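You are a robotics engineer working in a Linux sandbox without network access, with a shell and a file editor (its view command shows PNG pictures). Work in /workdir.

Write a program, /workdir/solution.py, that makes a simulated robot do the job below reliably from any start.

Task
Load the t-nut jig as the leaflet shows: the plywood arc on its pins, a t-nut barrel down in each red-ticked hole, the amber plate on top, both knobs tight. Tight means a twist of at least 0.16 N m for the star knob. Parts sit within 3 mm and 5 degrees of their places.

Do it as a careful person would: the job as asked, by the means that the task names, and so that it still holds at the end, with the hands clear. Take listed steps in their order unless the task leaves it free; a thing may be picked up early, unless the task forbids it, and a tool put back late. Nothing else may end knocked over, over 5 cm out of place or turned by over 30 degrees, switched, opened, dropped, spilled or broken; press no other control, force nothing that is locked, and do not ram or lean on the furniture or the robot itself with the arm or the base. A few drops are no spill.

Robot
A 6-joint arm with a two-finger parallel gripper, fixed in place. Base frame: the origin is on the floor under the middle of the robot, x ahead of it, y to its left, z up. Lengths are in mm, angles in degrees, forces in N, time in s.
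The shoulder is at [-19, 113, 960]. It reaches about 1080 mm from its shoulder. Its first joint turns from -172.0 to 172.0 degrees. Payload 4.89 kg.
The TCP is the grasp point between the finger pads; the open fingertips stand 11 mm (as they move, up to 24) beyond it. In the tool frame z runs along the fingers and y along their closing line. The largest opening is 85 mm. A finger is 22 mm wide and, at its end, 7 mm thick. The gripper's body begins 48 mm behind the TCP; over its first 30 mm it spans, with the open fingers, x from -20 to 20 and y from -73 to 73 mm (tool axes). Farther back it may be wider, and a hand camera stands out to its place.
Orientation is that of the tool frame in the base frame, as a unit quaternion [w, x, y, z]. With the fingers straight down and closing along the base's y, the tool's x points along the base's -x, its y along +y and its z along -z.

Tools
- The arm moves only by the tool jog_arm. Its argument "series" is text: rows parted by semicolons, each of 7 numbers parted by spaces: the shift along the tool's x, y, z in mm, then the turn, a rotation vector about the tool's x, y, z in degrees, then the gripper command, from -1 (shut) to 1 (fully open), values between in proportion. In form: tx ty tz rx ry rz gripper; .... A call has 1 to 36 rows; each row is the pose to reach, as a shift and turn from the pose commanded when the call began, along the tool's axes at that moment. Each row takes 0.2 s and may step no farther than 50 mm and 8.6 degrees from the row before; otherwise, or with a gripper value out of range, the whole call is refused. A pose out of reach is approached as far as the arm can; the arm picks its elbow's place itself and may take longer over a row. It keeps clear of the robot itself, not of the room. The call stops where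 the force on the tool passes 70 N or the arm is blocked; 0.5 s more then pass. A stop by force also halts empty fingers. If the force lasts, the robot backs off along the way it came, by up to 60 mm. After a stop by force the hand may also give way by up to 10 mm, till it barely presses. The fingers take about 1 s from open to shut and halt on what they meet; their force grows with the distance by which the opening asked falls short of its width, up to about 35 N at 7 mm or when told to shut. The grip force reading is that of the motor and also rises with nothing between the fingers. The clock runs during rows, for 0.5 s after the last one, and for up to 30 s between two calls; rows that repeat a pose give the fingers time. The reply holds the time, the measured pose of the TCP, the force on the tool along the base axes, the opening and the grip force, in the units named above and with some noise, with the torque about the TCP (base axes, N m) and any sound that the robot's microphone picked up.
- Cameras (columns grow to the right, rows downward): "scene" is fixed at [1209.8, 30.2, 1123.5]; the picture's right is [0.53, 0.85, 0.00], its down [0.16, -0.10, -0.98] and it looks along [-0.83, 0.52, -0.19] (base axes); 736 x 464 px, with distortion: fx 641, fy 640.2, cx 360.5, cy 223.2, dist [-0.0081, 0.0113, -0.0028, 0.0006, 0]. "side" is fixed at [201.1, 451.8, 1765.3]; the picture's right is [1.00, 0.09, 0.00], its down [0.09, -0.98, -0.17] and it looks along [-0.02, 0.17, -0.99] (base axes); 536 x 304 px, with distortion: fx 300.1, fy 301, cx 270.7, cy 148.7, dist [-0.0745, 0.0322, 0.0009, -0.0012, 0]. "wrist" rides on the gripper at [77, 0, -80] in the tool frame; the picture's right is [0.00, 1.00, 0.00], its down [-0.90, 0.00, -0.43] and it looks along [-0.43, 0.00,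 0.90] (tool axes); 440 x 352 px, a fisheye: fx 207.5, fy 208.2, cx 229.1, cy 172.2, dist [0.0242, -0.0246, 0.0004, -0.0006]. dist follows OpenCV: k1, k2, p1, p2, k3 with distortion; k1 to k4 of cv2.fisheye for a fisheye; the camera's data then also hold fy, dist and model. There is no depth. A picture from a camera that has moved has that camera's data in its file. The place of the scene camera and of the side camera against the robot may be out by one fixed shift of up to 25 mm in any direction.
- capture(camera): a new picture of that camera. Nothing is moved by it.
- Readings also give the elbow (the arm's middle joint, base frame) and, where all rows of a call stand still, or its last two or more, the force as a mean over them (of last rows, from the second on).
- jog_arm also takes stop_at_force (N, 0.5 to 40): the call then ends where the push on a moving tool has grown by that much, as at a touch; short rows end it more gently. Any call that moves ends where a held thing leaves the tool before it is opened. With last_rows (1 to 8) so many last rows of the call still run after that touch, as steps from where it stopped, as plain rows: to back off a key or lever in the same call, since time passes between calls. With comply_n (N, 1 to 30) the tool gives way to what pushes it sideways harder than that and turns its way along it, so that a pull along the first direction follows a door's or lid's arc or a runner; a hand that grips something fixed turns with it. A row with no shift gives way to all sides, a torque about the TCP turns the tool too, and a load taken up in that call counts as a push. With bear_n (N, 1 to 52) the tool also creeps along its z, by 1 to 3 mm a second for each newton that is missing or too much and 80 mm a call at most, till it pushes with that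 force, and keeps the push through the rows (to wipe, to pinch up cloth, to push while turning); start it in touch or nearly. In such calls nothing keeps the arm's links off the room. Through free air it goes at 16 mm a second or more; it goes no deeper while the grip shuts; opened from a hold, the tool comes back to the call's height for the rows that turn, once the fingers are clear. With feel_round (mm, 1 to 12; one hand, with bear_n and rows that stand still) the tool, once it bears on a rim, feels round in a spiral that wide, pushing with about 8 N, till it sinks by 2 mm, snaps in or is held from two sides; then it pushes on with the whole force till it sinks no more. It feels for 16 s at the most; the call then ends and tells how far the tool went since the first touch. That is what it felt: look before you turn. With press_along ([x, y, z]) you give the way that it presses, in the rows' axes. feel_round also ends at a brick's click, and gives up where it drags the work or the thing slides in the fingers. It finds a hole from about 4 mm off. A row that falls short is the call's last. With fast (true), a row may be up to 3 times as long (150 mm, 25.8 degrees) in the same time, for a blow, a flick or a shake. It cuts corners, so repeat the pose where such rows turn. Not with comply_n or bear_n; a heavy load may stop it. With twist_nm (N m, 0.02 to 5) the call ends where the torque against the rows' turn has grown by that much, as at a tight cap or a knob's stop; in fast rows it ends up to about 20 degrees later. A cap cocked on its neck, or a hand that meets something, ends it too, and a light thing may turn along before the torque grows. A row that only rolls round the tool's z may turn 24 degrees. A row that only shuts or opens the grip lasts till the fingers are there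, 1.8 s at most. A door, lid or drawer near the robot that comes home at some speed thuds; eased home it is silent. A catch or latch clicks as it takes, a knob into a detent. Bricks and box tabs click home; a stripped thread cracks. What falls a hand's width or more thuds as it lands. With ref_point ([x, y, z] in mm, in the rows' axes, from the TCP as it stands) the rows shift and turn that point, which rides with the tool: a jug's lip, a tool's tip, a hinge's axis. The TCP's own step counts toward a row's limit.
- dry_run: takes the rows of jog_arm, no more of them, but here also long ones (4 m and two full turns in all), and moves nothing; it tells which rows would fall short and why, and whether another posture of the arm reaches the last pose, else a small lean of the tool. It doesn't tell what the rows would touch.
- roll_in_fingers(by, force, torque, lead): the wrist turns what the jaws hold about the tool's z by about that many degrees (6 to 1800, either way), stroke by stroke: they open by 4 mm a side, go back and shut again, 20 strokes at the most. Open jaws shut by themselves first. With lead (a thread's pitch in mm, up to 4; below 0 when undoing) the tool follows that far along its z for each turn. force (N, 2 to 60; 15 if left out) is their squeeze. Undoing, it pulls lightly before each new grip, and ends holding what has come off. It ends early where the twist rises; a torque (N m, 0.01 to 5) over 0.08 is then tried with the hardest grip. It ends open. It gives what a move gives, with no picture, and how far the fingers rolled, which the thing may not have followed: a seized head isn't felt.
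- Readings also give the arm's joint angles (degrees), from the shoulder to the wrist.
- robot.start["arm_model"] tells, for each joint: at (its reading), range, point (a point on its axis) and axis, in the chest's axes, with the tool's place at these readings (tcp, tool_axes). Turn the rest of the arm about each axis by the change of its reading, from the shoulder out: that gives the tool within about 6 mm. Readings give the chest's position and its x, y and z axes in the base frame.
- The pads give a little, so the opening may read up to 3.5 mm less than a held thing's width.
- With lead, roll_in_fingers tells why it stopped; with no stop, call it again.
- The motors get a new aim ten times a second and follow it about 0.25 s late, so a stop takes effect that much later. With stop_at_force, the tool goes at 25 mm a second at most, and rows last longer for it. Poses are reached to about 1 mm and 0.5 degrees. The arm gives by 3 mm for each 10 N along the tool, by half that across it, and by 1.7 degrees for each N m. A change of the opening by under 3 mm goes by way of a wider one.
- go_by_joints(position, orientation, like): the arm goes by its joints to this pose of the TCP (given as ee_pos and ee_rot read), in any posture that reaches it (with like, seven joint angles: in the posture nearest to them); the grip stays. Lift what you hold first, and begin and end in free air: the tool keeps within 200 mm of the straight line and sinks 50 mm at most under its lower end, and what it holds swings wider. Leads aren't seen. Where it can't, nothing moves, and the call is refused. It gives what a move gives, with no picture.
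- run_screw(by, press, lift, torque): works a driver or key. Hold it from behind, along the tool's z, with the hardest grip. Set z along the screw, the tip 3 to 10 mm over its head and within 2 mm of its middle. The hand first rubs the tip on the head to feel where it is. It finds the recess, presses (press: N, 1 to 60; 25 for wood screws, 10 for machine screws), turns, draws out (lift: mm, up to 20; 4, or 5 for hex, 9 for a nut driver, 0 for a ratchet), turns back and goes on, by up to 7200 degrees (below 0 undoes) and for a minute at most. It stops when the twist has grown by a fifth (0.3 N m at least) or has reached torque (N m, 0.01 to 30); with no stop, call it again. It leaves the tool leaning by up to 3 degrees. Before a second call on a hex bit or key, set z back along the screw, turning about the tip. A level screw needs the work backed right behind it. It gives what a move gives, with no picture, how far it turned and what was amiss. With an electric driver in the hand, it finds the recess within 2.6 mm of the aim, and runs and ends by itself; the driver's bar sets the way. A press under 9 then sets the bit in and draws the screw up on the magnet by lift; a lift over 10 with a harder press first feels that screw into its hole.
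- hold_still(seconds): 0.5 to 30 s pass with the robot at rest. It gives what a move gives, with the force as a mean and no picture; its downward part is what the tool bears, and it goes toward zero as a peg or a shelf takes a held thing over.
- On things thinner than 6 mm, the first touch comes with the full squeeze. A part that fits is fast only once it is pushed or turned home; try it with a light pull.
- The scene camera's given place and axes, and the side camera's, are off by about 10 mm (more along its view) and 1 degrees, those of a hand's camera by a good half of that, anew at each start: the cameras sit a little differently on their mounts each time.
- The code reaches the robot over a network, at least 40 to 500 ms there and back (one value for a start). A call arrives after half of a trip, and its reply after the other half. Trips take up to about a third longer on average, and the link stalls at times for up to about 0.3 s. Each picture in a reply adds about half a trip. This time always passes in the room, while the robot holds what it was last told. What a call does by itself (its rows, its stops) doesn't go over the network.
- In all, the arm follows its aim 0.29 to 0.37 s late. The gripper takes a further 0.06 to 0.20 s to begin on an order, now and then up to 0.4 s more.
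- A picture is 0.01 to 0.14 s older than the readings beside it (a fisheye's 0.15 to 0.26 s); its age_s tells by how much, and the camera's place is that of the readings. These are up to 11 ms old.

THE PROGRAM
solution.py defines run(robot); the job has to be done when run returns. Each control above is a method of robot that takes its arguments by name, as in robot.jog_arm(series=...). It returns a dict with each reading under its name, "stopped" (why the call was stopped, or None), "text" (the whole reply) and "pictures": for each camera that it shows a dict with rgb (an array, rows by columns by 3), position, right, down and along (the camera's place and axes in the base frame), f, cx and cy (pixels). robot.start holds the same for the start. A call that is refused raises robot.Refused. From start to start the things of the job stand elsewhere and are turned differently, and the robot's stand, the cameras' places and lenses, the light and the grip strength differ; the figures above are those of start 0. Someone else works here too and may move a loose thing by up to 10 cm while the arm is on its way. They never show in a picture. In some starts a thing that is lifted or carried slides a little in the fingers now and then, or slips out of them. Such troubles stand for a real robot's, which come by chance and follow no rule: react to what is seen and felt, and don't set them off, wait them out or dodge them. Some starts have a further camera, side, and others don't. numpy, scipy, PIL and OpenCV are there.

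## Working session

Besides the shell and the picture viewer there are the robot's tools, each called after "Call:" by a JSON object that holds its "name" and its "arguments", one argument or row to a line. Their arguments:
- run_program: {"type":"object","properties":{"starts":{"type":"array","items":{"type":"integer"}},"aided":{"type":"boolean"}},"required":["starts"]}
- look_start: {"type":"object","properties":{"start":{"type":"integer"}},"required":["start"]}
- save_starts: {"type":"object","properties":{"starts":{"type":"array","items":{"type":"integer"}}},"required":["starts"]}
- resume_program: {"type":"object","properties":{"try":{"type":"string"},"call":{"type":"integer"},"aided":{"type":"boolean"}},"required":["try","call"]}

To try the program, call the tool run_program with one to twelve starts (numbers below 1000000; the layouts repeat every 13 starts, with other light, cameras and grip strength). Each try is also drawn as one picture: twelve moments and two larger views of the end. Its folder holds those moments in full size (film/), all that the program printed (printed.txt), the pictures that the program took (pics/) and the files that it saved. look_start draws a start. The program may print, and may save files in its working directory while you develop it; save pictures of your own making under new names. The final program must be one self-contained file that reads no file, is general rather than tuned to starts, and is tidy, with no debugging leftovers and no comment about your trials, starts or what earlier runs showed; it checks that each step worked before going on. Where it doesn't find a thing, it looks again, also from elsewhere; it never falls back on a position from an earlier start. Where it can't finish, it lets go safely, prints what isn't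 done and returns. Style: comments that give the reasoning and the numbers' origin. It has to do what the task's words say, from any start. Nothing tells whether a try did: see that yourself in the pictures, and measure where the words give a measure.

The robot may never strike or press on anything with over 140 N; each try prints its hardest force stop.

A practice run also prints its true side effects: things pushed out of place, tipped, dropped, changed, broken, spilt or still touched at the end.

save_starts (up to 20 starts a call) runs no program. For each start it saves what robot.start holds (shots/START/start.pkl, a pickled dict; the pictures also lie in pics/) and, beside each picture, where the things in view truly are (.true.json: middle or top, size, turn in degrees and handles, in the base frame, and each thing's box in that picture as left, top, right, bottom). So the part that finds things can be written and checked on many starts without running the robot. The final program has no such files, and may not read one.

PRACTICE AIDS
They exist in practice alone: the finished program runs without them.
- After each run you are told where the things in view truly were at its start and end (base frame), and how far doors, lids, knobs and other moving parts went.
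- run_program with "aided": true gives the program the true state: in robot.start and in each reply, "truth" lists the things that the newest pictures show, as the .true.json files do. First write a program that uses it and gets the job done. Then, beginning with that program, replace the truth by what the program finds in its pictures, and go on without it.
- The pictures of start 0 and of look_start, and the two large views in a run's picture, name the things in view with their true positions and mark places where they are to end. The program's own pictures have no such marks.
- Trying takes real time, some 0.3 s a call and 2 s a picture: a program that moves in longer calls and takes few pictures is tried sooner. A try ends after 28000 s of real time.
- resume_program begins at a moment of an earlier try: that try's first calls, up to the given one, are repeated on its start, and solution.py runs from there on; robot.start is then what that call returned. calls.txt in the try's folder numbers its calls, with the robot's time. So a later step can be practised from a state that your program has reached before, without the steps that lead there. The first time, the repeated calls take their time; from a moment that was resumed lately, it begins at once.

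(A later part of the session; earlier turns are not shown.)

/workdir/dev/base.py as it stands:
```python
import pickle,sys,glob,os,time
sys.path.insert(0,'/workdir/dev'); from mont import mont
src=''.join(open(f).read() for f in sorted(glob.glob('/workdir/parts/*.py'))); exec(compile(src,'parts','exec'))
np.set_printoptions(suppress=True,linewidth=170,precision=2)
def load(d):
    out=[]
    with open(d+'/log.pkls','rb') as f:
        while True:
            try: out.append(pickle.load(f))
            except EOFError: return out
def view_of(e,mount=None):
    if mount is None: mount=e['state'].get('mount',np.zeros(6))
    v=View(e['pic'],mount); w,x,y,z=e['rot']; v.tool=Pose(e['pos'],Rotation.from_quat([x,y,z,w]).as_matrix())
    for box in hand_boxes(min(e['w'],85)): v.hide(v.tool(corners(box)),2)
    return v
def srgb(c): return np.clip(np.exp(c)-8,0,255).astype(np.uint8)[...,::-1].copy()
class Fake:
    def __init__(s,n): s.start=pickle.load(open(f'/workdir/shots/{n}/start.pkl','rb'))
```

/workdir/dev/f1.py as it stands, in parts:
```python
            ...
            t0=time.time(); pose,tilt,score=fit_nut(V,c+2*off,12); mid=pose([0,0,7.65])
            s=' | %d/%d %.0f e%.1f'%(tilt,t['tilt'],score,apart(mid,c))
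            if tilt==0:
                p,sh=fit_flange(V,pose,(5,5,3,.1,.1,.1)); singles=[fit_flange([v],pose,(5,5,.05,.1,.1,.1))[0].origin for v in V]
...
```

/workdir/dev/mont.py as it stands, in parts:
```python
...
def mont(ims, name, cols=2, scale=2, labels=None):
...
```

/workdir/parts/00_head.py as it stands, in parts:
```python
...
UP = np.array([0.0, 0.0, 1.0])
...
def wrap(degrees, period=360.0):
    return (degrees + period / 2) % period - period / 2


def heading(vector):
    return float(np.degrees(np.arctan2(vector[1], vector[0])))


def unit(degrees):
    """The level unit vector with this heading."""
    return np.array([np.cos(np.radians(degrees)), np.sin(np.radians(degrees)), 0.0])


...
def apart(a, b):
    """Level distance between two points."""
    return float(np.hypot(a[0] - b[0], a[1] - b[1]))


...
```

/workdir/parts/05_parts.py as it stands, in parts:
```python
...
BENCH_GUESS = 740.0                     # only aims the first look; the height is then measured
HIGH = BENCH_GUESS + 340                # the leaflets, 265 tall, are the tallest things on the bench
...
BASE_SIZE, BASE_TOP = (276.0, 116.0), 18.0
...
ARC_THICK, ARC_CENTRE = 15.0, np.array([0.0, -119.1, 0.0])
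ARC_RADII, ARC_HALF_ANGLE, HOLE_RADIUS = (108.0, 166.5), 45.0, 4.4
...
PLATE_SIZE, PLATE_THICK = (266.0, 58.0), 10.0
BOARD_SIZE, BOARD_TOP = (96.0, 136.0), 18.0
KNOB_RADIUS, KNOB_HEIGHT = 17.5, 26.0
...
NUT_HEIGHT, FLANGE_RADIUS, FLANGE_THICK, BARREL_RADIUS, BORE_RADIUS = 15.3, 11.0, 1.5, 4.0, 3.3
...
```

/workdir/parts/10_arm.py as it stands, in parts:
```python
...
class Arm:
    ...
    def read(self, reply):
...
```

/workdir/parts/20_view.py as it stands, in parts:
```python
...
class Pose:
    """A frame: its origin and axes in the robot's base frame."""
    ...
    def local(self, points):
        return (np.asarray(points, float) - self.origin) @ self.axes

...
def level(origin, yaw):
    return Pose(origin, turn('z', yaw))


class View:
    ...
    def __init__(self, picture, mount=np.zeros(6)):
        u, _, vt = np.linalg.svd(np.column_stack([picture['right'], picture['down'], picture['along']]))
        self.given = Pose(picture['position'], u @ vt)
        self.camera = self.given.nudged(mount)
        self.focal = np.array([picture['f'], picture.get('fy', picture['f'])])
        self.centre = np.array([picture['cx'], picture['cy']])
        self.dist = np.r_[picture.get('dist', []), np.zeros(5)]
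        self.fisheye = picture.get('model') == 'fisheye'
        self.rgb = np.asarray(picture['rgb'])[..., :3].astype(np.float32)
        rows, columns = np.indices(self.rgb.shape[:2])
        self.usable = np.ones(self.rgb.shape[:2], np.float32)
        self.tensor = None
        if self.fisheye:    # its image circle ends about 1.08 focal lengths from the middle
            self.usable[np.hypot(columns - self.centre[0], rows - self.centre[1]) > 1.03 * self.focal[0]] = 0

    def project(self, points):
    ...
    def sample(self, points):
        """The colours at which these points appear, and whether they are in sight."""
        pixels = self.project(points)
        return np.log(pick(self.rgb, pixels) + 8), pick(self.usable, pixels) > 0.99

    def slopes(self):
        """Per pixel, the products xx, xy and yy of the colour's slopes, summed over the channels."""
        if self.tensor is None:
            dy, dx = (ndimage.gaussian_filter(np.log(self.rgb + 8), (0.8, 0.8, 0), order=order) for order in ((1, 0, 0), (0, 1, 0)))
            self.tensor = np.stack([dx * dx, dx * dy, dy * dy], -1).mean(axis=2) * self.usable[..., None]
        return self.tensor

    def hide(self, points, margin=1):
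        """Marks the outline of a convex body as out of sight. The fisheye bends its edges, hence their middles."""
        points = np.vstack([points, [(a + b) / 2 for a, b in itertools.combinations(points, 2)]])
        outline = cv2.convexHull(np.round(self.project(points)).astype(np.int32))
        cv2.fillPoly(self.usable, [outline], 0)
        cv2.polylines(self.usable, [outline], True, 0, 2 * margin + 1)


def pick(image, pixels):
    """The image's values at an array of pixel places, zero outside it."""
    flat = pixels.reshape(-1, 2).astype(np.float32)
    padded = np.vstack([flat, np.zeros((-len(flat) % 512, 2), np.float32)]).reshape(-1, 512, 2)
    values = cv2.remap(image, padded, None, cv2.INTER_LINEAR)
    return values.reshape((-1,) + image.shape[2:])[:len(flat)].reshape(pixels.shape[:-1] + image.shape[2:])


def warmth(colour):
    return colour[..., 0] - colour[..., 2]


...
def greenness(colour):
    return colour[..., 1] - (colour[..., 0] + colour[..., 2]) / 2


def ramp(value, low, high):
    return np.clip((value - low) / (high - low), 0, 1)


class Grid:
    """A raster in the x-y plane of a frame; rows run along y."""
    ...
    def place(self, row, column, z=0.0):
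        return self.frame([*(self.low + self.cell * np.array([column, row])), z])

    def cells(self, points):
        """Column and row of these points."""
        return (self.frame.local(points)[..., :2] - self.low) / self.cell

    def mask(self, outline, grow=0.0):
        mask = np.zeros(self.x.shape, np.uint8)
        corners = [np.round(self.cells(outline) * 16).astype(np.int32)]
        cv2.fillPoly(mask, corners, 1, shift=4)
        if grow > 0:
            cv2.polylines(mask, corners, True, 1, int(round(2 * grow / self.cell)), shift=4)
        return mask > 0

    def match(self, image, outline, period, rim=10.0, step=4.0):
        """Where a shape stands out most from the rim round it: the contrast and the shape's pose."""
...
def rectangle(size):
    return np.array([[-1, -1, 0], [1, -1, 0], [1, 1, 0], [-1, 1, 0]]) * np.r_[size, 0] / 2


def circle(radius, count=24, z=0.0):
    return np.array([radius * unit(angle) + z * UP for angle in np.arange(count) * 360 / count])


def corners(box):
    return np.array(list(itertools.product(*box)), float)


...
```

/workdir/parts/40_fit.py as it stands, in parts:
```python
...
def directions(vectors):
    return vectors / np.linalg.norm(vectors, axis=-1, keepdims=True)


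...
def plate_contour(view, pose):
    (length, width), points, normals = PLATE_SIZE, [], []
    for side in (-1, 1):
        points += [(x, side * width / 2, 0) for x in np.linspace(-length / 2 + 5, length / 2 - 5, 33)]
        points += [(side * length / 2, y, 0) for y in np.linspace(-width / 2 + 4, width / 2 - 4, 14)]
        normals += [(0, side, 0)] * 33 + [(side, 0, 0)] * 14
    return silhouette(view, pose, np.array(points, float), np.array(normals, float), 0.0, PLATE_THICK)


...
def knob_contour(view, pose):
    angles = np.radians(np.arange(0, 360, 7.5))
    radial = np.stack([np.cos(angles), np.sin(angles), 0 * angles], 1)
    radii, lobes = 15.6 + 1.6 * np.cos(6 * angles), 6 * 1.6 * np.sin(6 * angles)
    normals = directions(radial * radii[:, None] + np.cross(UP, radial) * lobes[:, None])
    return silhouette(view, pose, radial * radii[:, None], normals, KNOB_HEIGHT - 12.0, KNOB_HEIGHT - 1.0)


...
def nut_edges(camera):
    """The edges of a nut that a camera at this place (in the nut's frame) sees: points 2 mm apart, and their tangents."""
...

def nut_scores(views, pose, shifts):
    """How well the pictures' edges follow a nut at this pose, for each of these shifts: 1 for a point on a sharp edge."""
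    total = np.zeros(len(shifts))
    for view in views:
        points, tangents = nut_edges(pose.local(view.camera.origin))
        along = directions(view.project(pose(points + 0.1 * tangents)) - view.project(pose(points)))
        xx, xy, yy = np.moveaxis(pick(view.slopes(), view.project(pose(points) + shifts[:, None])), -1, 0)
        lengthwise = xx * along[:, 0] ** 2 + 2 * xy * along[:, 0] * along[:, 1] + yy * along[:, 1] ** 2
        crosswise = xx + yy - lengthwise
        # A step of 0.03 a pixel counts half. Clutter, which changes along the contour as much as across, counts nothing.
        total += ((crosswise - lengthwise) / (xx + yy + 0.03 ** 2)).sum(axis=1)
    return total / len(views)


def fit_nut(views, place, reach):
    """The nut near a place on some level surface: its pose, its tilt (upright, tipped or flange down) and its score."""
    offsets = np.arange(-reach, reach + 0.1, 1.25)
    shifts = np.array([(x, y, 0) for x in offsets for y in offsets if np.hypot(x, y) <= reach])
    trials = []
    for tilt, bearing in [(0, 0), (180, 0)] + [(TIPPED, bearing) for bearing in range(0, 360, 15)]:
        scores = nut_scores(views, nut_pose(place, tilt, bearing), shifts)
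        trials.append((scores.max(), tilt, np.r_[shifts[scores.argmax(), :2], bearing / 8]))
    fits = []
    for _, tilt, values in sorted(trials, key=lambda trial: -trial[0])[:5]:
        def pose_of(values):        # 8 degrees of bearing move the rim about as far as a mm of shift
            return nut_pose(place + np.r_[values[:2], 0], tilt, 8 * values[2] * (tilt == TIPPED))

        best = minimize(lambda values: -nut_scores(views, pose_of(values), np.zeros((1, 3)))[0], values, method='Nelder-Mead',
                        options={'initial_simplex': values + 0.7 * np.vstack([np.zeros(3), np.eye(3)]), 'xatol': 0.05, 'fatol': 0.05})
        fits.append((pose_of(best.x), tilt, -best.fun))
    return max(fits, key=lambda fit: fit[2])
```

View /workdir/v/n.png

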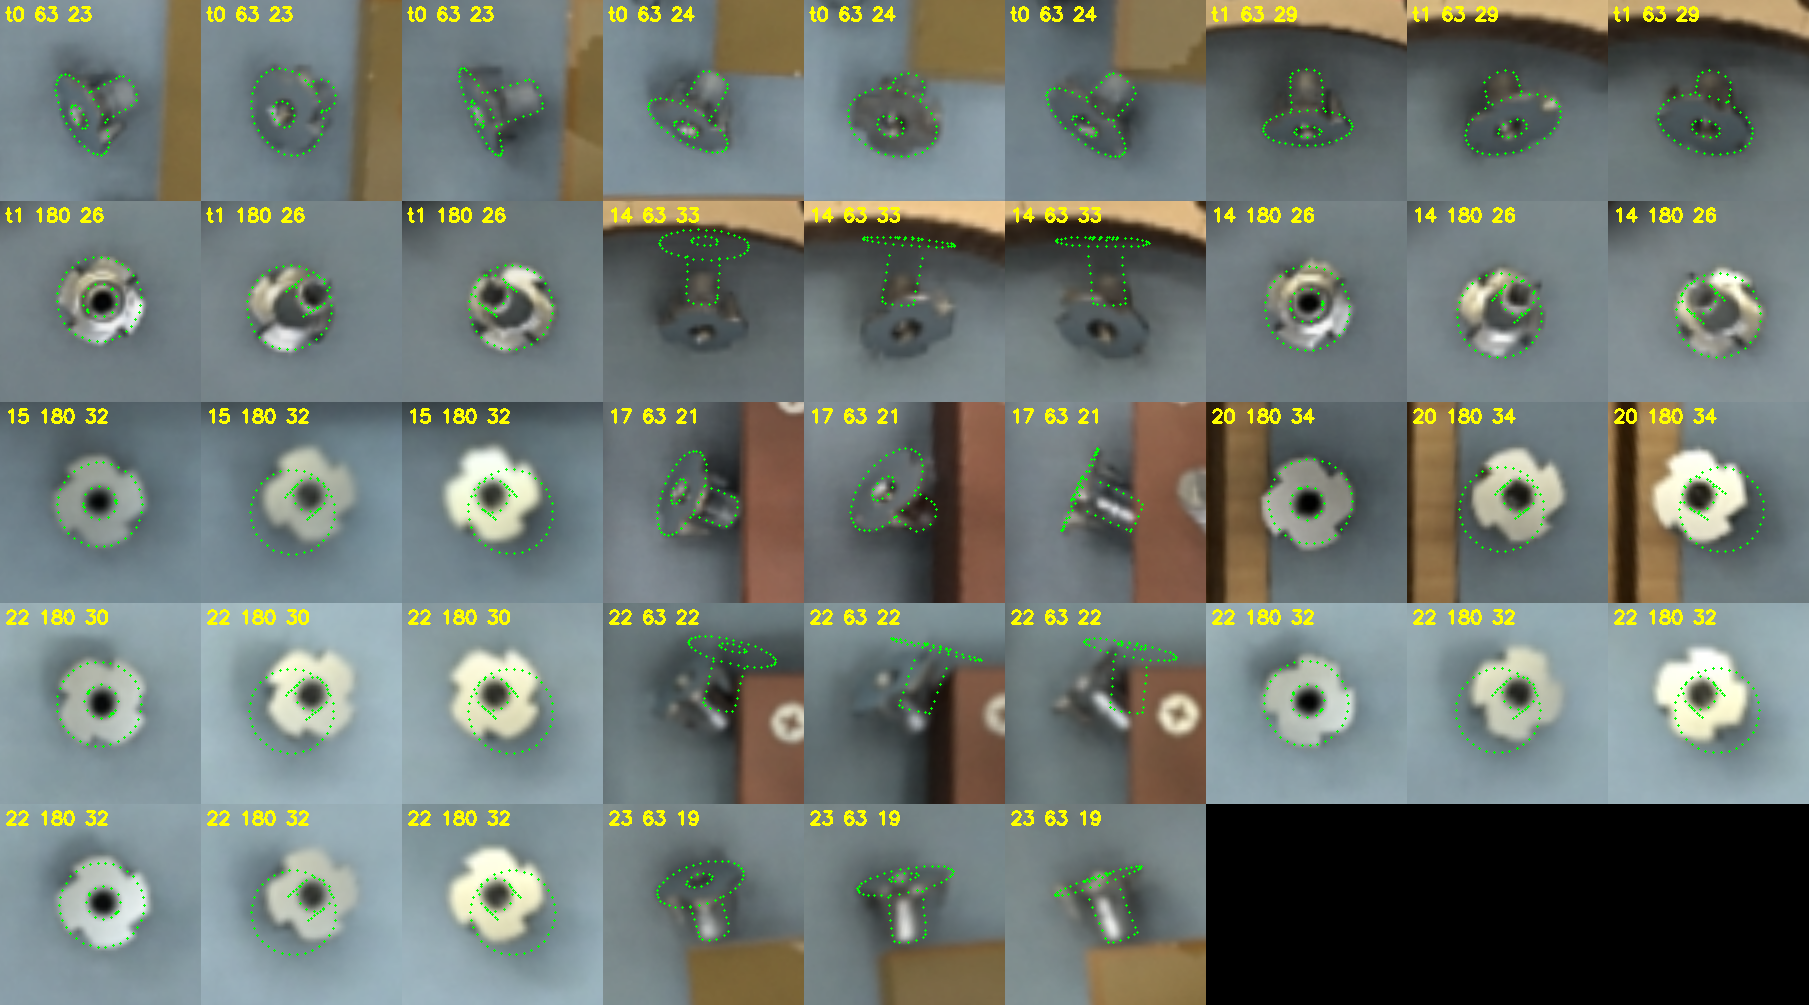

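```bash
cd /workdir; python3 - <<'E'
p='/workdir/parts/20_view.py'; s=open(p).read()
a=s.index('    def slopes(self)'); b=s.index('    def hide(self')
s=s[:a]+'''    def edges(self, pixels):
        """The sharp edges at these pixels: (cos, sin) of twice the direction across them, about 1 long on a clear edge.

        Edges are thinned to their crests, so that a faint one counts nearly like a strong one, and a soft shadow not."""
        if self.crests is None:
            fine = np.log(np.maximum(cv2.resize(self.rgb, None, fx=2, fy=2, interpolation=cv2.INTER_CUBIC), 0) + 8)
            dy, dx = np.gradient(cv2.GaussianBlur(fine, None, 1.3), 0.5, axis=(0, 1))
            cos, sin = (dx * dx - dy * dy).mean(axis=2), 2 * (dx * dy).mean(axis=2)
            steep, angle = np.hypot(cos, sin) ** 0.5, np.arctan2(sin, cos)
            here = np.moveaxis(np.indices(steep.shape)[::-1], 0, -1)
            across = np.stack([np.cos(angle / 2), np.sin(angle / 2)], -1)
            beside = {k: pick(steep, here + k * across) for k in (-4, -1, 1, 4)}
            rise = np.maximum(steep - (beside[-4] + beside[4]) / 2 - 0.005, 0)          # grain makes up to 0.005 a pixel
            crest = (steep >= beside[-1]) & (steep > beside[1]) & (cv2.resize(self.usable, None, fx=2, fy=2) > 0.99)
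            weight = crest * rise / (rise + 0.012)
            field = np.stack([weight * np.cos(angle), weight * np.sin(angle)], -1)
            self.crests = cv2.GaussianBlur(field, None, 1.8) * 1.8 * np.sqrt(2 * np.pi)
        return pick(self.crests, 2 * pixels + 0.5)

'''+s[b:]
s=s.replace("self.tensor = None","self.crests = None")
open(p,'w').write(s)
p='/workdir/parts/40_fit.py'; s=open(p).read()
a=s.index('def nut_scores'); b=s.index('def fit_nut')
s=s[:a]+'''def nut_scores(views, pose, shifts):
    """For each shift of a nut at this pose, the length in mm of its contour that lies on edges, as a mean of the views."""
    total = np.zeros(len(shifts))
    for view in views:
        camera = pose.local(view.camera.origin)
        points, tangents = nut_edges(camera)
        sight = directions(camera - NUT_HEIGHT * UP)
        lengths = 2.0 * np.linalg.norm(np.cross(tangents, sight), axis=1)
        # Seen from its side, both halves of the flange's rim fall on one line, which must not count twice.
        lengths[points[:, 2] > NUT_HEIGHT - 2] *= 0.5 + 0.5 * ramp(abs(sight[2]), 0.05, 0.3)
        dx, dy = directions(view.project(pose(points + 0.1 * tangents)) - view.project(pose(points))).T
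        edges = view.edges(view.project(pose(points) + shifts[:, None]))
        total += (edges[..., 0] * (dy * dy - dx * dx) - edges[..., 1] * 2 * dx * dy) @ lengths
    return total / len(views)


'''+s[b:]
s=s.replace("    return max(fits, key=lambda fit: fit[2])","    global FITS; FITS=fits\n    return max(fits, key=lambda fit: fit[2])")
open(p,'w').write(s)
p='/workdir/dev/f1.py'; s=open(p).read()
s=s.replace("""s=' | %d/%d %.0f e%.1f'%(tilt,t['tilt'],score,apart(mid,c))""","""rival=max([f[2] for f in FITS if f[1]!=tilt or (tilt==63 and abs(wrap(heading(f[0].axes[:,2])-heading(pose.axes[:,2])))>25)]+[0]); s=' | %d/%d %.0f(%.0f) e%.1f'%(tilt,t['tilt'],score,rival,apart(mid,c))""")
s=s.replace("if tilt==0:","if 0:")
open(p,'w').write(s)
E
time python3 dev/f1.py nut
```

```text
_start0 | 0/0 48(22) e0.4 | 0/0 47(18) e0.6 | 0/0 48(19) e0.9 | 0/0 50(21) e0.3 | 63/63 30(18) e0.7 | 63/62 34(20) e1.1
_start1 | 0/0 49(21) e0.6 | 0/0 47(20) e0.3 | 0/0 50(19) e0.4 | 63/63 35(16) e1.1 | 0/0 52(20) e0.9 | 180/180 30(17) e0.4
start14 | 0/0 50(23) e0.9 | 0/0 49(21) e0.6 | 0/0 51(21) e0.7 | 63/63 38(19) e1.2 | 0/0 55(23) e1.2 | 180/180 31(17) e0.7
start15 | 0/0 43(20) e0.4 | 0/0 42(22) e0.4 | 0/0 46(21) e0.3 | 0/0 45(20) e0.3 | 0/0 41(17) e0.3 | 0/0 43(18) e0.3
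start16 | 0/0 48(20) e0.4 | 0/0 51(35) e0.2 | 0/0 48(22) e0.2 | 0/0 47(21) e0.2 | 0/0 51(22) e0.1 | 0/0 41(17) e0.3
start17 | 0/0 43(17) e0.3 | 0/0 51(19) e0.9 | 0/0 45(22) e0.1 | 63/63 22(15) e0.5 | 0/0 58(20) e0.7 | 0/0 42(18) e0.5
start18 | 0/0 53(29) e0.4 | 0/0 42(18) e0.8 | 0/0 48(18) e0.4 | 0/0 45(18) e0.6 | 0/0 49(18) e0.5 | 0/0 44(20) e0.5
start19 | 0/0 46(20) e0.8 | 0/0 48(17) e1.0 | 0/0 44(17) e0.7 | 0/0 53(21) e0.6 | 0/0 46(17) e0.7 | 0/0 49(18) e0.7
start20 | 0/0 51(22) e0.5 | 0/0 44(21) e0.7 | 0/0 47(18) e0.4 | 0/0 51(21) e0.6 | 0/0 54(27) e0.7 | 0/0 48(20) e0.7
start21 | 0/0 51(19) e0.2 | 0/0 53(19) e0.7 | 0/0 49(20) e1.0 | 0/0 49(20) e0.8 | 0/0 48(22) e1.0 | 0/0 50(24) e1.1
start22 | 0/0 43(25) e0.3 | 0/0 50(21) e0.5 | 63/63 16(15) e2.2 | 0/0 42(17) e0.4 | 0/0 53(29) e0.4 | 0/0 42(19) e0.6
start23 | 0/0 45(17) e0.4 | 0/0 45(17) e0.5 | 0/0 55(32) e0.4 | 0/0 45(20) e0.3 | 0/0 48(22) e0.4 | 63/63 18(17) e1.3
start24 | 0/0 48(19) e0.7 | 0/0 44(16) e0.9 | 0/0 56(25) e0.3 | 0/0 47(20) e0.5 | 0/0 46(19) e1.0 | 0/0 53(26) e0.3
start25 | 0/0 51(21) e0.2 | 0/0 50(23) e0.2 | 0/0 54(19) e0.3 | 0/0 53(22) e0.3 | 0/0 48(20) e0.1 | 0/0 53(20) e0.1
real	2m10.563s
user	1m57.792s
sys	0m12.945s
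```

View /workdir/v/n.png

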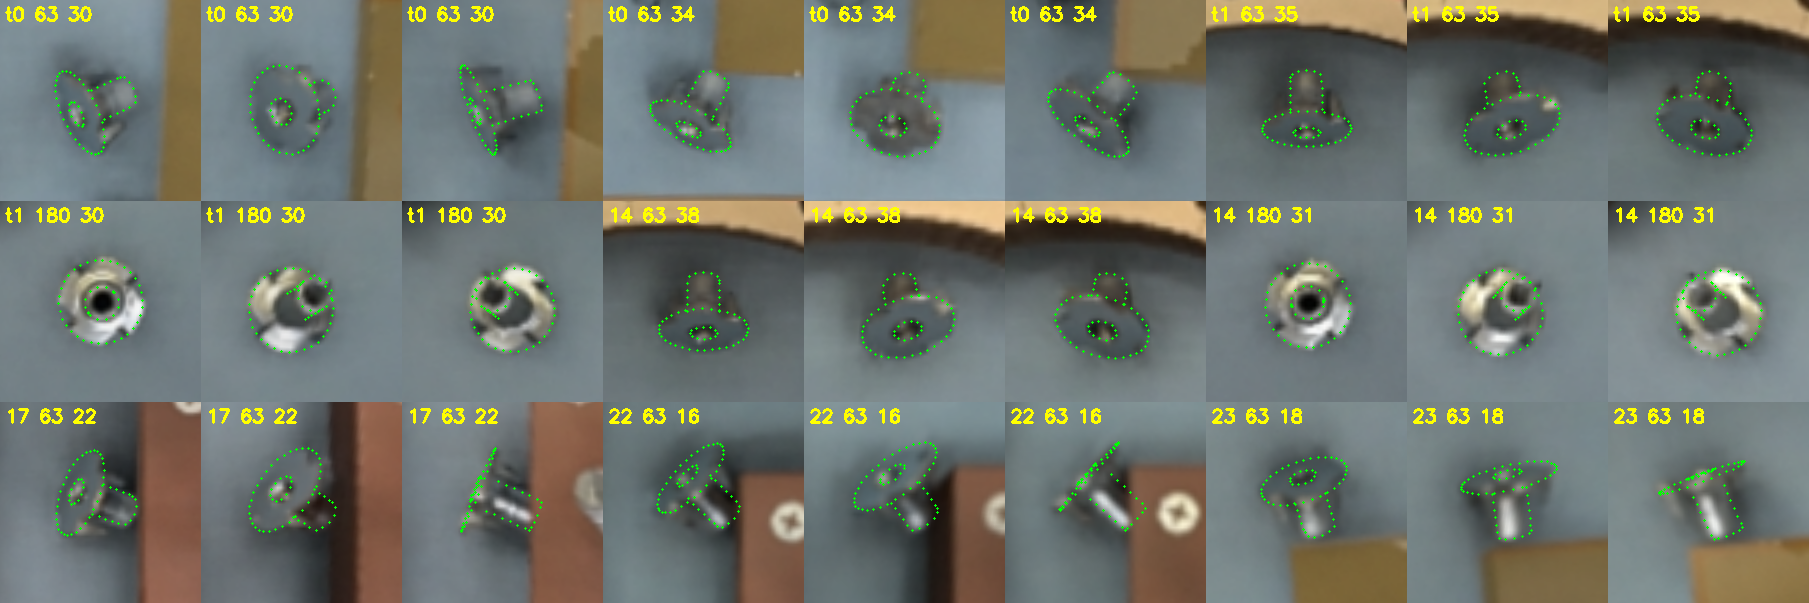

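```bash
cd /workdir; python3 - <<'E'
import pickle,numpy as np
L=pickle.load(open('runs/010_start0/log.pkl','rb'))
for i,l in enumerate(L[:14]):
    print(i,l['tag'],l['p'].round(),[t['centre'][:2] for t in l['truth'] if t['name']=='long t-nut' and t['centre'][1]<600])
E
for r in 006 007 008 009 010; do echo $r; ls runs/${r}_start0; done; head -30 runs/010_start0/calls.txt | cut -c1-120
```

```text
0 arc lift [ -5. 611. 850.] [[152.0, 571.0], [102.0, 555.0], [164.0, 535.0]]
1 arc over [150. 780. 795.] [[152.0, 571.0], [102.0, 555.0], [164.0, 535.0]]
2 arc down [150. 780. 791.] [[152.0, 571.0], [102.0, 555.0], [164.0, 535.0]]
3 arc left [151. 779. 870.] [[152.0, 571.0], [102.0, 555.0], [164.0, 535.0]]
4 nut lift [-24. 678. 861.] [[152.0, 571.0], [102.0, 555.0], [164.0, 535.0]]
5 nut over [151. 799. 810.] [[152.0, 571.0], [102.0, 555.0], [164.0, 535.0]]
6 nut down [150. 799. 801.] [[152.0, 571.0], [102.0, 555.0], [164.0, 535.0]]
7 nut left [150. 798. 861.] [[152.0, 571.0], [102.0, 555.0], [164.0, 535.0]]
8 nut lift [107. 621. 860.] [[152.0, 571.0], [102.0, 555.0], [164.0, 535.0]]
9 nut over [151. 773. 810.] [[152.0, 571.0], [102.0, 555.0], [164.0, 535.0]]
10 nut down [150. 773. 801.] [[152.0, 571.0], [102.0, 555.0], [164.0, 535.0]]
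11 nut left [151. 773. 861.] [[152.0, 571.0], [102.0, 555.0], [164.0, 535.0]]
12 nut lift [102. 556. 860.] [[152.0, 571.0], [47.0, 585.0], [164.0, 535.0]]
13 nut over [196. 752. 810.] [[152.0, 571.0], [47.0, 585.0], [164.0, 535.0]]
006
calls.txt
film
film.png
pics
printed.txt
rec.pkl
solution.py
007
calls.txt
film
film.png
log.pkl
pics
printed.txt
solution.py
008
calls.txt
film
film.png
log.pkl
pics
printed.txt
solution.py
009
calls.txt
film
film.png
pics
printed.txt
solution.py
010
calls.txt
film
film.png
log.pkl
pics
printed.txt
solution.py
1 5.3 s jog_arm
2 6.8 s jog_arm
3 8.3 s jog_arm
4 9.8 s jog_arm
5 11.4 s jog_arm
6 12.5 s jog_arm
7 13.6 s jog_arm
8 15.9 s jog_arm
9 18.1 s jog_arm
10 18.3 s capture
11 20.6 s jog_arm
12 21.9 s jog_arm
13 23.4 s jog_arm
14 24.5 s jog_arm
15 25.8 s jog_arm
16 26.1 s capture
17 28.1 s jog_arm
18 28.4 s capture
19 30.0 s jog_arm
20 31.9 s jog_arm
21 32.2 s capture
22 34.3 s jog_arm
23 35.6 s jog_arm
24 36.9 s jog_arm
25 38.2 s jog_arm
26 39.3 s jog_arm
27 41.2 s jog_arm
28 43.4 s jog_arm
29 43.7 s capture
30 47.1 s jog_arm
```

```bash
cd /workdir; sed -i 's/    global FITS; FITS=fits\n//' parts/40_fit.py; python3 - <<'E'
p='/workdir/parts/40_fit.py'; s=open(p).read()
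s=s.replace("    global FITS; FITS=fits\n","")
s=s.replace("np.array(normals, float), 0.0, PLATE_THICK)","np.array(normals, float), 0.0, PLATE_THICK - 1.0)")
s=s.replace("KNOB_HEIGHT - 12.0, KNOB_HEIGHT - 1.0)","KNOB_HEIGHT - 12.5, KNOB_HEIGHT - 1.5)")
open(p,'w').write(s)
p='/workdir/parts/20_view.py'; s=open(p).read()
s=s.replace('''def corners(box)''','''def arc_outline(count=25):
    angles = np.linspace(-ARC_HALF_ANGLE, ARC_HALF_ANGLE, count)
    return np.array([ARC_CENTRE + r * unit(90 - side * a) for r, side in zip(ARC_RADII, (1, -1)) for a in angles])


def corners(box)''')
open(p,'w').write(s)
E
cat > parts/50_survey.py <<'E'


# ------------------------------------------------------------------------------------------------ surveying the bench

def disc(radius):
    """A round stencil; the radius is in cells."""
    size = 2 * int(round(radius)) + 1
    return cv2.getStructuringElement(cv2.MORPH_ELLIPSE, (size, size))


def grown(mask, radius):
    return cv2.dilate(mask.astype(np.uint8), disc(radius)) > 0


def opened(mask, radius):
    return cv2.morphologyEx(mask.astype(np.uint8), cv2.MORPH_OPEN, disc(radius)) > 0


class Survey:
    """The bench as seen from above, blended from several pictures, and the places where parts seem to lie.

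    Colours count from the blue bench's own. In warmth, steel, the knobs and the leaflets lie about 0.25 above it,
    and wood and amber 0.45 or more."""

    def __init__(self, views, jig):
        self.views, self.jig = views, jig
        self.grid = grid = Grid(jig, (-420, 640), (-340, 320), 1.5)
        colours, weights = self.layers(10.0)
        self.seen = weights.sum(axis=0) > 0
        mosaic = self.blend(colours, weights)
        middle = (np.abs(grid.x) < 330) & (grid.y > -250) & (grid.y < 100) & self.seen
        self.bench_warmth = np.percentile(warmth(mosaic)[middle], 35)
        self.warm = warmth(mosaic) - self.bench_warmth
        self.bare = opened(self.seen & (self.warm < 0.15) & (greenness(mosaic) < np.median(greenness(mosaic)[middle]) + 0.1), 3)
        self.light = mosaic.mean(axis=-1) - np.median(mosaic.mean(axis=-1)[middle & self.bare])
        wide = opened(self.bare, 10)
        self.on_bench = (grid.x > grid.x[wide].min() - 6) & (grid.y > grid.y[wide].min() - 6)

    def layers(self, z):
        """Each picture's colours at this height, and its weight: the nearer and the steeper, the more."""
        points, colours, weights = self.grid.points(z), [], []
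        for view in self.views:
            colour, seen = view.sample(points)
            ray = view.camera.origin - points
            colours.append(colour)
            weights.append(seen * (300 * ray[..., 2] / (ray ** 2).sum(axis=-1)) ** 4)
        return np.array(colours), np.array(weights, np.float32)

    @staticmethod
    def blend(values, weights):
        weights = weights.reshape(weights.shape + (1,) * (values.ndim - weights.ndim))
        return (values * weights).sum(axis=0) / (weights.sum(axis=0) + 1e-12)

    def shape(self, image, outline, period, taken):
        """The best match for a shape, at half the resolution, outside the outlines that are taken."""
        for other in taken:
            image = image * ~self.grid.mask(other, 3)
        coarse = Grid(self.jig, self.grid.x[0, [0, -1]], self.grid.y[[0, -1], 0], 2 * self.grid.cell)
        image = cv2.GaussianBlur((image * self.on_bench).astype(np.float32), None, 1.0)[::2, ::2]
        middle = (outline.min(axis=0) + outline.max(axis=0)) / 2
        contrast, pose = coarse.match(image, outline - middle, period, rim=8, step=3)
        return contrast, Pose(pose(-middle), pose.axes)

    def arc(self):
        """The arc is the one part that is both warm and much lighter than the bench."""
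        return self.shape(ramp(self.warm, 0.2, 0.4) * ramp(self.light, 0.05, 0.25), arc_outline(), 360, [])

    def slab(self, size, taken):
        return self.shape(ramp(self.warm, 0.12, 0.35), rectangle(size), 180, taken)

    def peaks(self, image, least, spacing):
        image, found = image.copy(), []
        while image.max() > least and len(found) < 12:
            row, column = np.unravel_index(image.argmax(), image.shape)
            found.append((self.grid.place(row, column), float(image[row, column])))
            image[np.hypot(self.grid.x - self.grid.x[row, column], self.grid.y - self.grid.y[row, column]) < spacing] = 0
        return found

    def knobs(self, allowed):
        """Dark discs that are not warm. Every colour but the knobs' has more blue, or else is warm."""
        colours, weights = self.layers(KNOB_HEIGHT - 6)
        colour = self.blend(colours, weights)
        blue = colour[..., 2] - np.median(colour[..., 2][self.bare & self.on_bench])
        dark = ramp(-blue, 0.3, 0.55) * ramp(warmth(colour) - self.bench_warmth, 0.6, 0.45) * allowed
        inner = disc(13 / self.grid.cell).astype(np.float32)
        return self.peaks(cv2.filter2D(dark.astype(np.float32), -1, inner / inner.sum()), 0.6, 30)

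    def nuts(self, allowed):
        """Spots full of fine edges. A tipped nut mirrors the bench and shows by little else."""
        points, cell, densities = self.grid.points(10.0), self.grid.cell, []
        colours, weights = self.layers(10.0)
        stencil = disc(FLANGE_RADIUS / cell + 1).astype(np.float32)
        for view, colour, weight in zip(self.views, colours, weights):
            usable = allowed & (weight > 0) & ~grown(warmth(colour) - self.bench_warmth > 0.42, 3 / cell)
            edges = np.linalg.norm(view.edges(view.project(points)), axis=-1) * usable
            share = cv2.filter2D(usable.astype(np.float32), -1, stencil / stencil.sum())
            densities.append(cv2.filter2D(edges, -1, stencil / stencil.sum()) / np.sqrt(np.maximum(share, 0.5)))
        return self.peaks(cv2.GaussianBlur(self.blend(np.array(densities), weights), None, 2.0), 0.06, 19)

    def other_heights(self, taken):
        """How high the things that are no part of the job may stand, cell by cell.

        A leaflet leans back by 30 degrees, so it rises by 1.8 mm for each mm behind its foot. The same slope, from a
        20 mm edge on all sides, covers a board with what stands on it."""
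        grid, cell = self.grid, self.grid.cell
        other = ~self.bare & self.on_bench & self.seen
        for outline in taken:
            other &= ~grid.mask(outline, 10)
        other = opened(other, 21 / cell)            # wider than a knob
        other = grown(other, 8 / cell) & ~self.bare
        heights = other * (20 + 1.8 * cell * ndimage.distance_transform_edt(other))
        behind = np.maximum.accumulate(opened(other & (grid.y > 90), 15 / cell), axis=0)
        return np.minimum(np.maximum(heights, behind * (10 + 1.8 * cell * np.cumsum(behind, axis=0))), HIGH - BENCH_GUESS - 70)
E
cat > dev/f2.py <<'E'
exec(open('/workdir/dev/base.py').read())
ims=[]
for d in sys.argv[2:]:
    L=load(d); jig=level(*L[-1]['state']['jig']); V=[view_of(e) for e in L if e['tag']=='survey'][:8]
    T=list({tuple(t['centre']):t for e in [e for e in L if e['tag']=='survey'][:8] for t in e['truth']}.values())
    def near(p,n): return min(apart(p,t['centre']) for t in T if n in t['name'])
    t0=time.time(); S=Survey(V,jig); base=jig(rectangle(BASE_SIZE))
    ca,arc=S.arc(); taken=[base,arc(arc_outline())]
    cp,plate=S.slab(PLATE_SIZE,taken); taken.append(plate(rectangle(PLATE_SIZE)))
    cb,board=S.slab(BOARD_SIZE,taken); taken.append(board(rectangle(BOARD_SIZE)))
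    H=S.other_heights(taken); allowed=S.on_bench&~grown(H>0,3)
    K=S.knobs(allowed)
    for k,_ in K: allowed&=~S.grid.mask(k+circle(24))
    N=S.nuts(allowed)
    print(d[-7:],'%.1fs arc %.2f e%.0f plate %.2f e%.0f board %.2f %s'%(time.time()-t0,ca,near(arc([0,3,0]),'arc'),cp,near(plate.origin,'amber'),cb,jig.local(board.origin)[:2]),'K',' '.join('%.2f/%.0f'%(s,near(p,'knob')) for p,s in K),'N',' '.join('%.2f/%.0f'%(s,near(p,'long')) for p,s in N))
    im=srgb(S.blend(*S.layers(10.)))
    for h in range(5,260,50): cv2.drawContours(im,cv2.findContours((H>h).astype(np.uint8),cv2.RETR_LIST,cv2.CHAIN_APPROX_NONE)[0],-1,(255,0,255),1)
    cv2.drawContours(im,cv2.findContours(S.on_bench.astype(np.uint8),cv2.RETR_LIST,cv2.CHAIN_APPROX_NONE)[0],-1,(255,255,0),1)
    for o in taken: cv2.polylines(im,[np.round(S.grid.cells(o)).astype(np.int32)],True,(0,255,0))
    for p,s in K: cv2.circle(im,tuple(np.round(S.grid.cells(p)).astype(int)),14,(255,255,255),1)
    for i,(p,s) in enumerate(N): cv2.circle(im,tuple(np.round(S.grid.cells(p)).astype(int)),10,(0,0,255) if i<6 else (0,255,255),1)
    ims.append(im[::-1])
mont(ims,sys.argv[1],3,0.85)
E
python3 dev/f2.py v/m.png runs/011_start0 runs/012_start{14,15,16,17,18} > v/a.txt 2>&1 & python3 dev/f2.py v/n.png runs/012_start{19,20,21,22,23,24,25}; wait; cat v/a.txt
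```

```text
start19 14.7s arc 0.62 e2 plate 0.90 e2 board 0.79 [-234.   26.] K 1.00/4 1.00/7 0.86/365 0.76/265 0.66/287 0.62/224 N 0.53/436 0.49/434 0.46/503 0.46/522 0.44/440 0.39/516 0.38/521 0.36/443 0.36/484 0.34/495 0.34/464 0.34/462
start20 9.5s arc 0.77 e2 plate 0.88 e3 board 0.78 [-234.   26.] K 1.00/3 1.00/4 0.85/265 0.74/383 0.72/189 N 0.47/399 0.47/393 0.43/391 0.43/478 0.41/456 0.39/472 0.38/484 0.35/2 0.35/2 0.34/459 0.34/407 0.33/453
start21 7.9s arc 0.77 e4 plate 0.86 e2 board 0.78 [-234.   26.] K 1.00/2 1.00/4 0.95/373 0.72/270 0.70/162 0.66/285 N 0.46/560 0.44/574 0.41/650 0.41/611 0.39/559 0.38/632 0.38/625 0.37/651 0.36/3 0.35/4 0.34/2 0.33/3
start22 7.6s arc 0.71 e3 plate 0.90 e2 board 0.77 [-234.   29.] K 1.00/5 1.00/3 0.79/372 N 0.47/583 0.45/653 0.45/600 0.44/588 0.42/676 0.39/662 0.36/677 0.34/2 0.33/591 0.33/0 0.32/619 0.31/658
start23 7.0s arc 0.77 e2 plate 0.87 e1 board 0.77 [-234.   26.] K 1.00/2 1.00/4 0.79/256 0.64/248 0.63/362 0.61/116 N 0.45/553 0.43/496 0.43/484 0.42/573 0.42/487 0.39/576 0.36/564 0.33/2 0.33/555 0.32/1 0.32/493 0.32/2
start24 7.5s arc 0.74 e2 plate 0.71 e2 board 0.77 [-234.   26.] K 1.00/1 1.00/4 0.79/319 0.64/366 0.63/565 0.63/266 0.61/388 N 0.47/471 0.47/458 0.42/460 0.42/548 0.42/536 0.39/521 0.37/549 0.35/2 0.34/2 0.33/1 0.33/2 0.33/2
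start25 8.1s arc 0.72 e3 plate 0.88 e2 board 0.80 [-234.   26.] K 1.00/2 1.00/5 0.75/294 0.69/302 0.66/263 0.62/233 0.62/331 0.60/376 N 0.57/613 0.52/616 0.49/607 0.47/691 0.47/675 0.41/706 0.40/630 0.39/699 0.38/678 0.37/2 0.37/652 0.37/671
_start0 13.8s arc 0.77 e1 plate 0.91 e1 board 0.81 [-234.   26.] K 1.00/5 1.00/5 0.93/260 0.69/290 N 0.79/552 0.69/558 0.53/554 0.52/626 0.52/679 0.51/646 0.47/679 0.42/625 0.42/572 0.41/661 0.38/590 0.38/641
start14 9.7s arc 0.77 e2 plate 0.88 e4 board 0.77 [-234.   29.] K 1.00/4 1.00/6 0.83/270 N 0.49/630 0.46/640 0.44/631 0.43/721 0.41/730 0.39/698 0.39/707 0.37/775 0.35/715 0.35/2 0.34/657 0.33/704
start15 7.9s arc 0.78 e2 plate 0.89 e3 board 0.76 [-234.   26.] K 1.00/4 1.00/5 0.76/298 0.64/276 0.63/244 0.62/237 0.60/305 N 0.49/620 0.48/602 0.46/534 0.45/537 0.43/534 0.38/619 0.37/618 0.35/554 0.35/593 0.34/551 0.33/593 0.32/1
start16 8.1s arc 0.76 e2 plate 0.84 e2 board 0.78 [-234.   26.] K 1.00/2 1.00/3 0.84/281 0.67/322 0.64/365 0.63/295 0.60/197 N 0.46/679 0.45/587 0.44/601 0.39/2 0.39/652 0.39/680 0.38/588 0.37/665 0.36/2 0.34/639 0.32/1 0.31/2
start17 7.3s arc 0.71 e4 plate 0.85 e1 board 0.80 [-234.   26.] K 1.00/3 1.00/3 0.88/240 0.87/376 0.78/244 0.70/297 0.68/384 0.68/197 0.66/465 0.65/270 0.64/285 0.63/270 N 0.46/644 0.45/607 0.44/598 0.40/667 0.40/685 0.38/663 0.38/624 0.37/602 0.36/685 0.32/711 0.32/2 0.30/589
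start18 8.5s arc 0.77 e3 plate 0.91 e2 board 0.67 [-237.   29.] K 1.00/6 1.00/3 1.00/245 0.70/250 0.64/212 0.62/275 0.62/74 0.61/104 N 0.48/628 0.41/664 0.40/647 0.38/664 0.36/573 0.33/2 0.33/1 0.32/733 0.32/2 0.32/0 0.30/0 0.27/1
```

View /workdir/v/m.png

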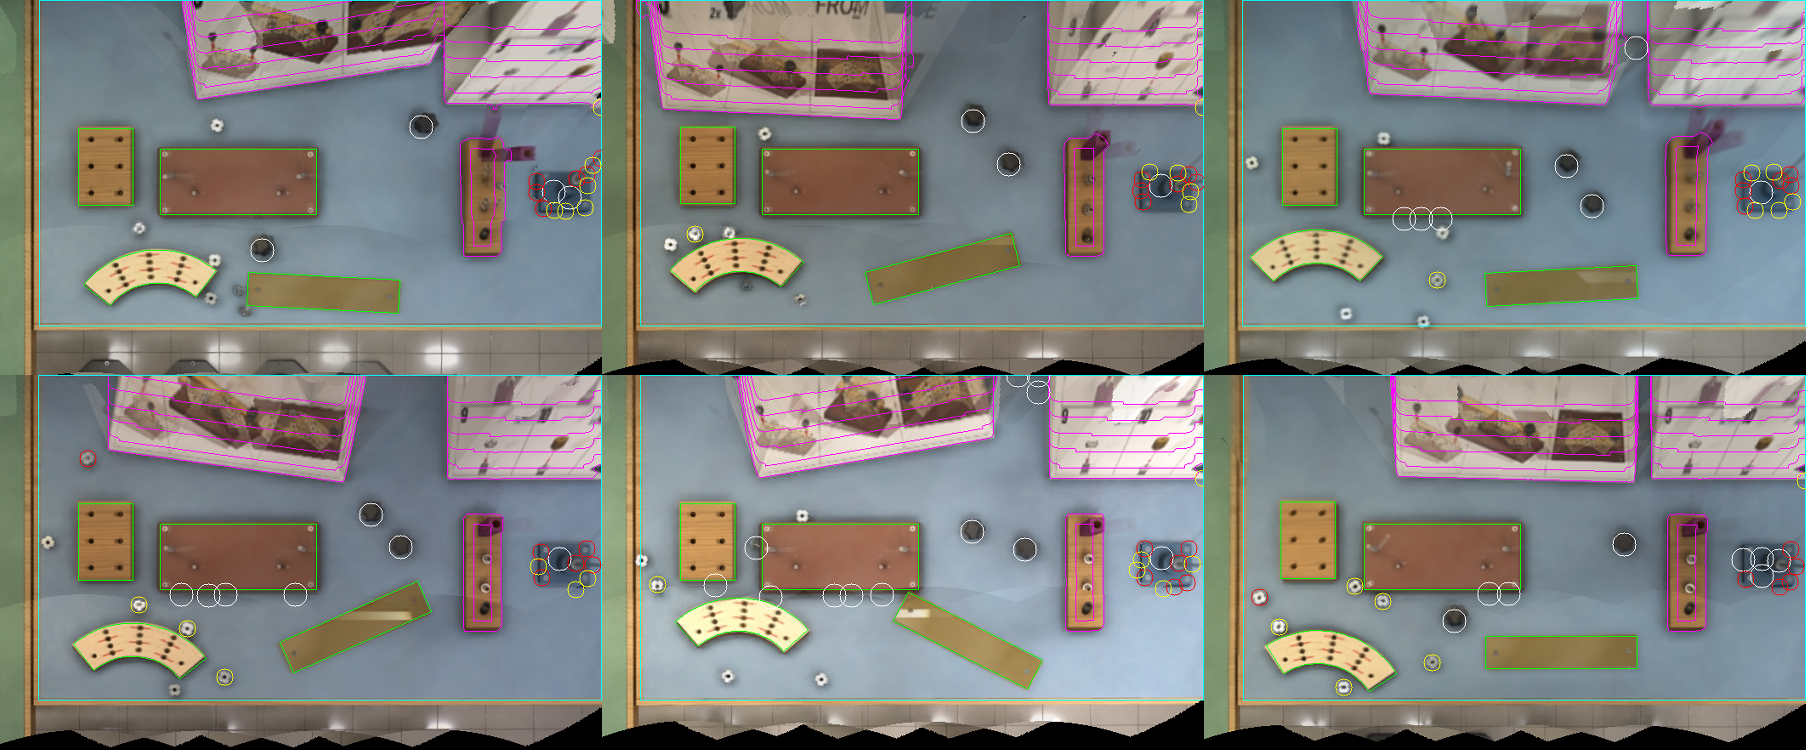

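```bash
cd /workdir; python3 - <<'E'
p='/workdir/parts/50_survey.py'; s=open(p).read()
s=s.replace('''        dark = ramp(-blue, 0.3, 0.55) * ramp(warmth(colour) - self.bench_warmth, 0.6, 0.45) * allowed
''','''        warm = warmth(colour) - self.bench_warmth
        dark = ramp(-blue, 0.3, 0.55) * ramp(warm, 0.06, 0.14) * ramp(warm, 0.6, 0.45) * allowed
''')
s=s.replace('''"""Dark discs that are not warm. Every colour but the knobs' has more blue, or else is warm."""''','''"""Dark discs, warmer than a shadow on the bench but less warm than wood."""''')
a=s.index('        other = ~self.bare & self.on_bench'); b=s.index('        heights = other *')
s=s[:a]+'''        strange = ~self.bare & self.on_bench & self.seen
        dark = (self.light < -0.3) & self.on_bench & self.seen
        for outline in taken:
            strange &= ~grid.mask(outline, 10)
            dark &= ~grid.mask(outline, 30)         # the parts' own shadows
        other = opened(strange | dark, 23 / cell)   # wider than a knob
        other = grown(other, 9 / cell) & (strange | dark)
'''+s[b:]
open(p,'w').write(s)
p='/workdir/dev/f2.py'; s=open(p).read()
s=s.replace("allowed=S.on_bench&~grown(H>0,3)","allowed=S.on_bench&~grown(H>0,5)\n    for o in taken: allowed&=~S.grid.mask(o,1)")
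open(p,'w').write(s)
E
python3 dev/f2.py v/m.png runs/011_start0 runs/012_start{14,15,16,17,18} > v/a.txt 2>&1 & python3 dev/f2.py v/n.png runs/012_start{19,20,21,22,23,24,25} > v/b.txt; wait; cat v/a.txt v/b.txt | sed 's/arc.*\] K/K/'
```

```text
_start0 14.2s K 1.00/1 1.00/1 N 0.52/679 0.48/648 0.35/659 0.34/1 0.31/3 0.31/1 0.30/4 0.30/1 0.29/655 0.28/5 0.27/679 0.24/386
start14 10.0s K 1.00/1 1.00/2 N 0.42/728 0.39/721 0.37/714 0.35/2 0.33/2 0.33/5 0.33/708 0.32/3 0.32/1 0.31/0 0.27/775 0.22/625
start15 8.5s K 1.00/1 1.00/1 0.61/292 N 0.47/622 0.33/532 0.32/3 0.32/1 0.31/652 0.29/2 0.29/1 0.29/633 0.29/1 0.27/632 0.24/5 0.22/619
start16 9.9s K 1.00/1 1.00/2 0.61/365 0.60/302 N 0.46/679 0.39/2 0.39/680 0.37/665 0.36/2 0.34/641 0.32/1 0.31/2 0.29/2 0.29/1 0.24/664 0.22/584
start17 8.4s K 1.00/1 1.00/2 0.73/375 0.64/245 0.60/195 N 0.45/647 0.40/666 0.36/685 0.35/685 0.32/682 0.32/2 0.30/1 0.29/0 0.28/627 0.27/711 0.26/4 0.25/4
start18 7.2s K 1.00/1 1.00/0 N 0.37/649 0.37/664 0.35/666 0.33/2 0.33/1 0.32/2 0.32/0 0.30/0 0.28/633 0.27/1 0.24/731 0.19/18
start19 16.4s K 1.00/1 0.63/267 N 0.43/524 0.34/533 0.33/2 0.32/2 0.31/1 0.31/1 0.31/1 0.29/554 0.29/2 0.24/432 0.20/534 0.20/17
start20 10.1s K 1.00/2 1.00/2 0.62/190 0.61/378 N 0.41/479 0.38/484 0.36/475 0.35/2 0.35/2 0.33/1 0.31/1 0.30/4 0.27/4 0.20/468 0.20/480 0.19/17
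start21 7.4s K 1.00/1 0.61/161 N 0.39/632 0.38/291 0.37/651 0.37/651 0.36/3 0.35/4 0.34/2 0.33/3 0.29/614 0.26/299 0.25/649 0.24/5
start22 10.1s K 1.00/2 1.00/1 N 0.41/677 0.38/668 0.36/680 0.34/2 0.33/0 0.31/2 0.31/2 0.30/1 0.30/663 0.29/2 0.21/580 0.21/699
start23 8.2s K 1.00/1 1.00/1 N 0.39/575 0.38/578 0.37/568 0.33/2 0.32/1 0.32/2 0.31/1 0.29/563 0.29/2 0.25/3 0.22/483 0.20/597
start24 7.2s K 1.00/2 1.00/2 0.60/367 N 0.42/548 0.40/536 0.37/549 0.35/2 0.34/2 0.33/1 0.33/2 0.33/2 0.31/0 0.27/552 0.24/537 0.20/473
start25 7.0s K 1.00/2 1.00/1 0.63/303 0.62/260 N 0.44/703 0.37/691 0.37/2 0.35/2 0.34/1 0.33/2 0.31/2 0.30/621 0.29/716 0.28/1 0.24/716 0.23/566
```

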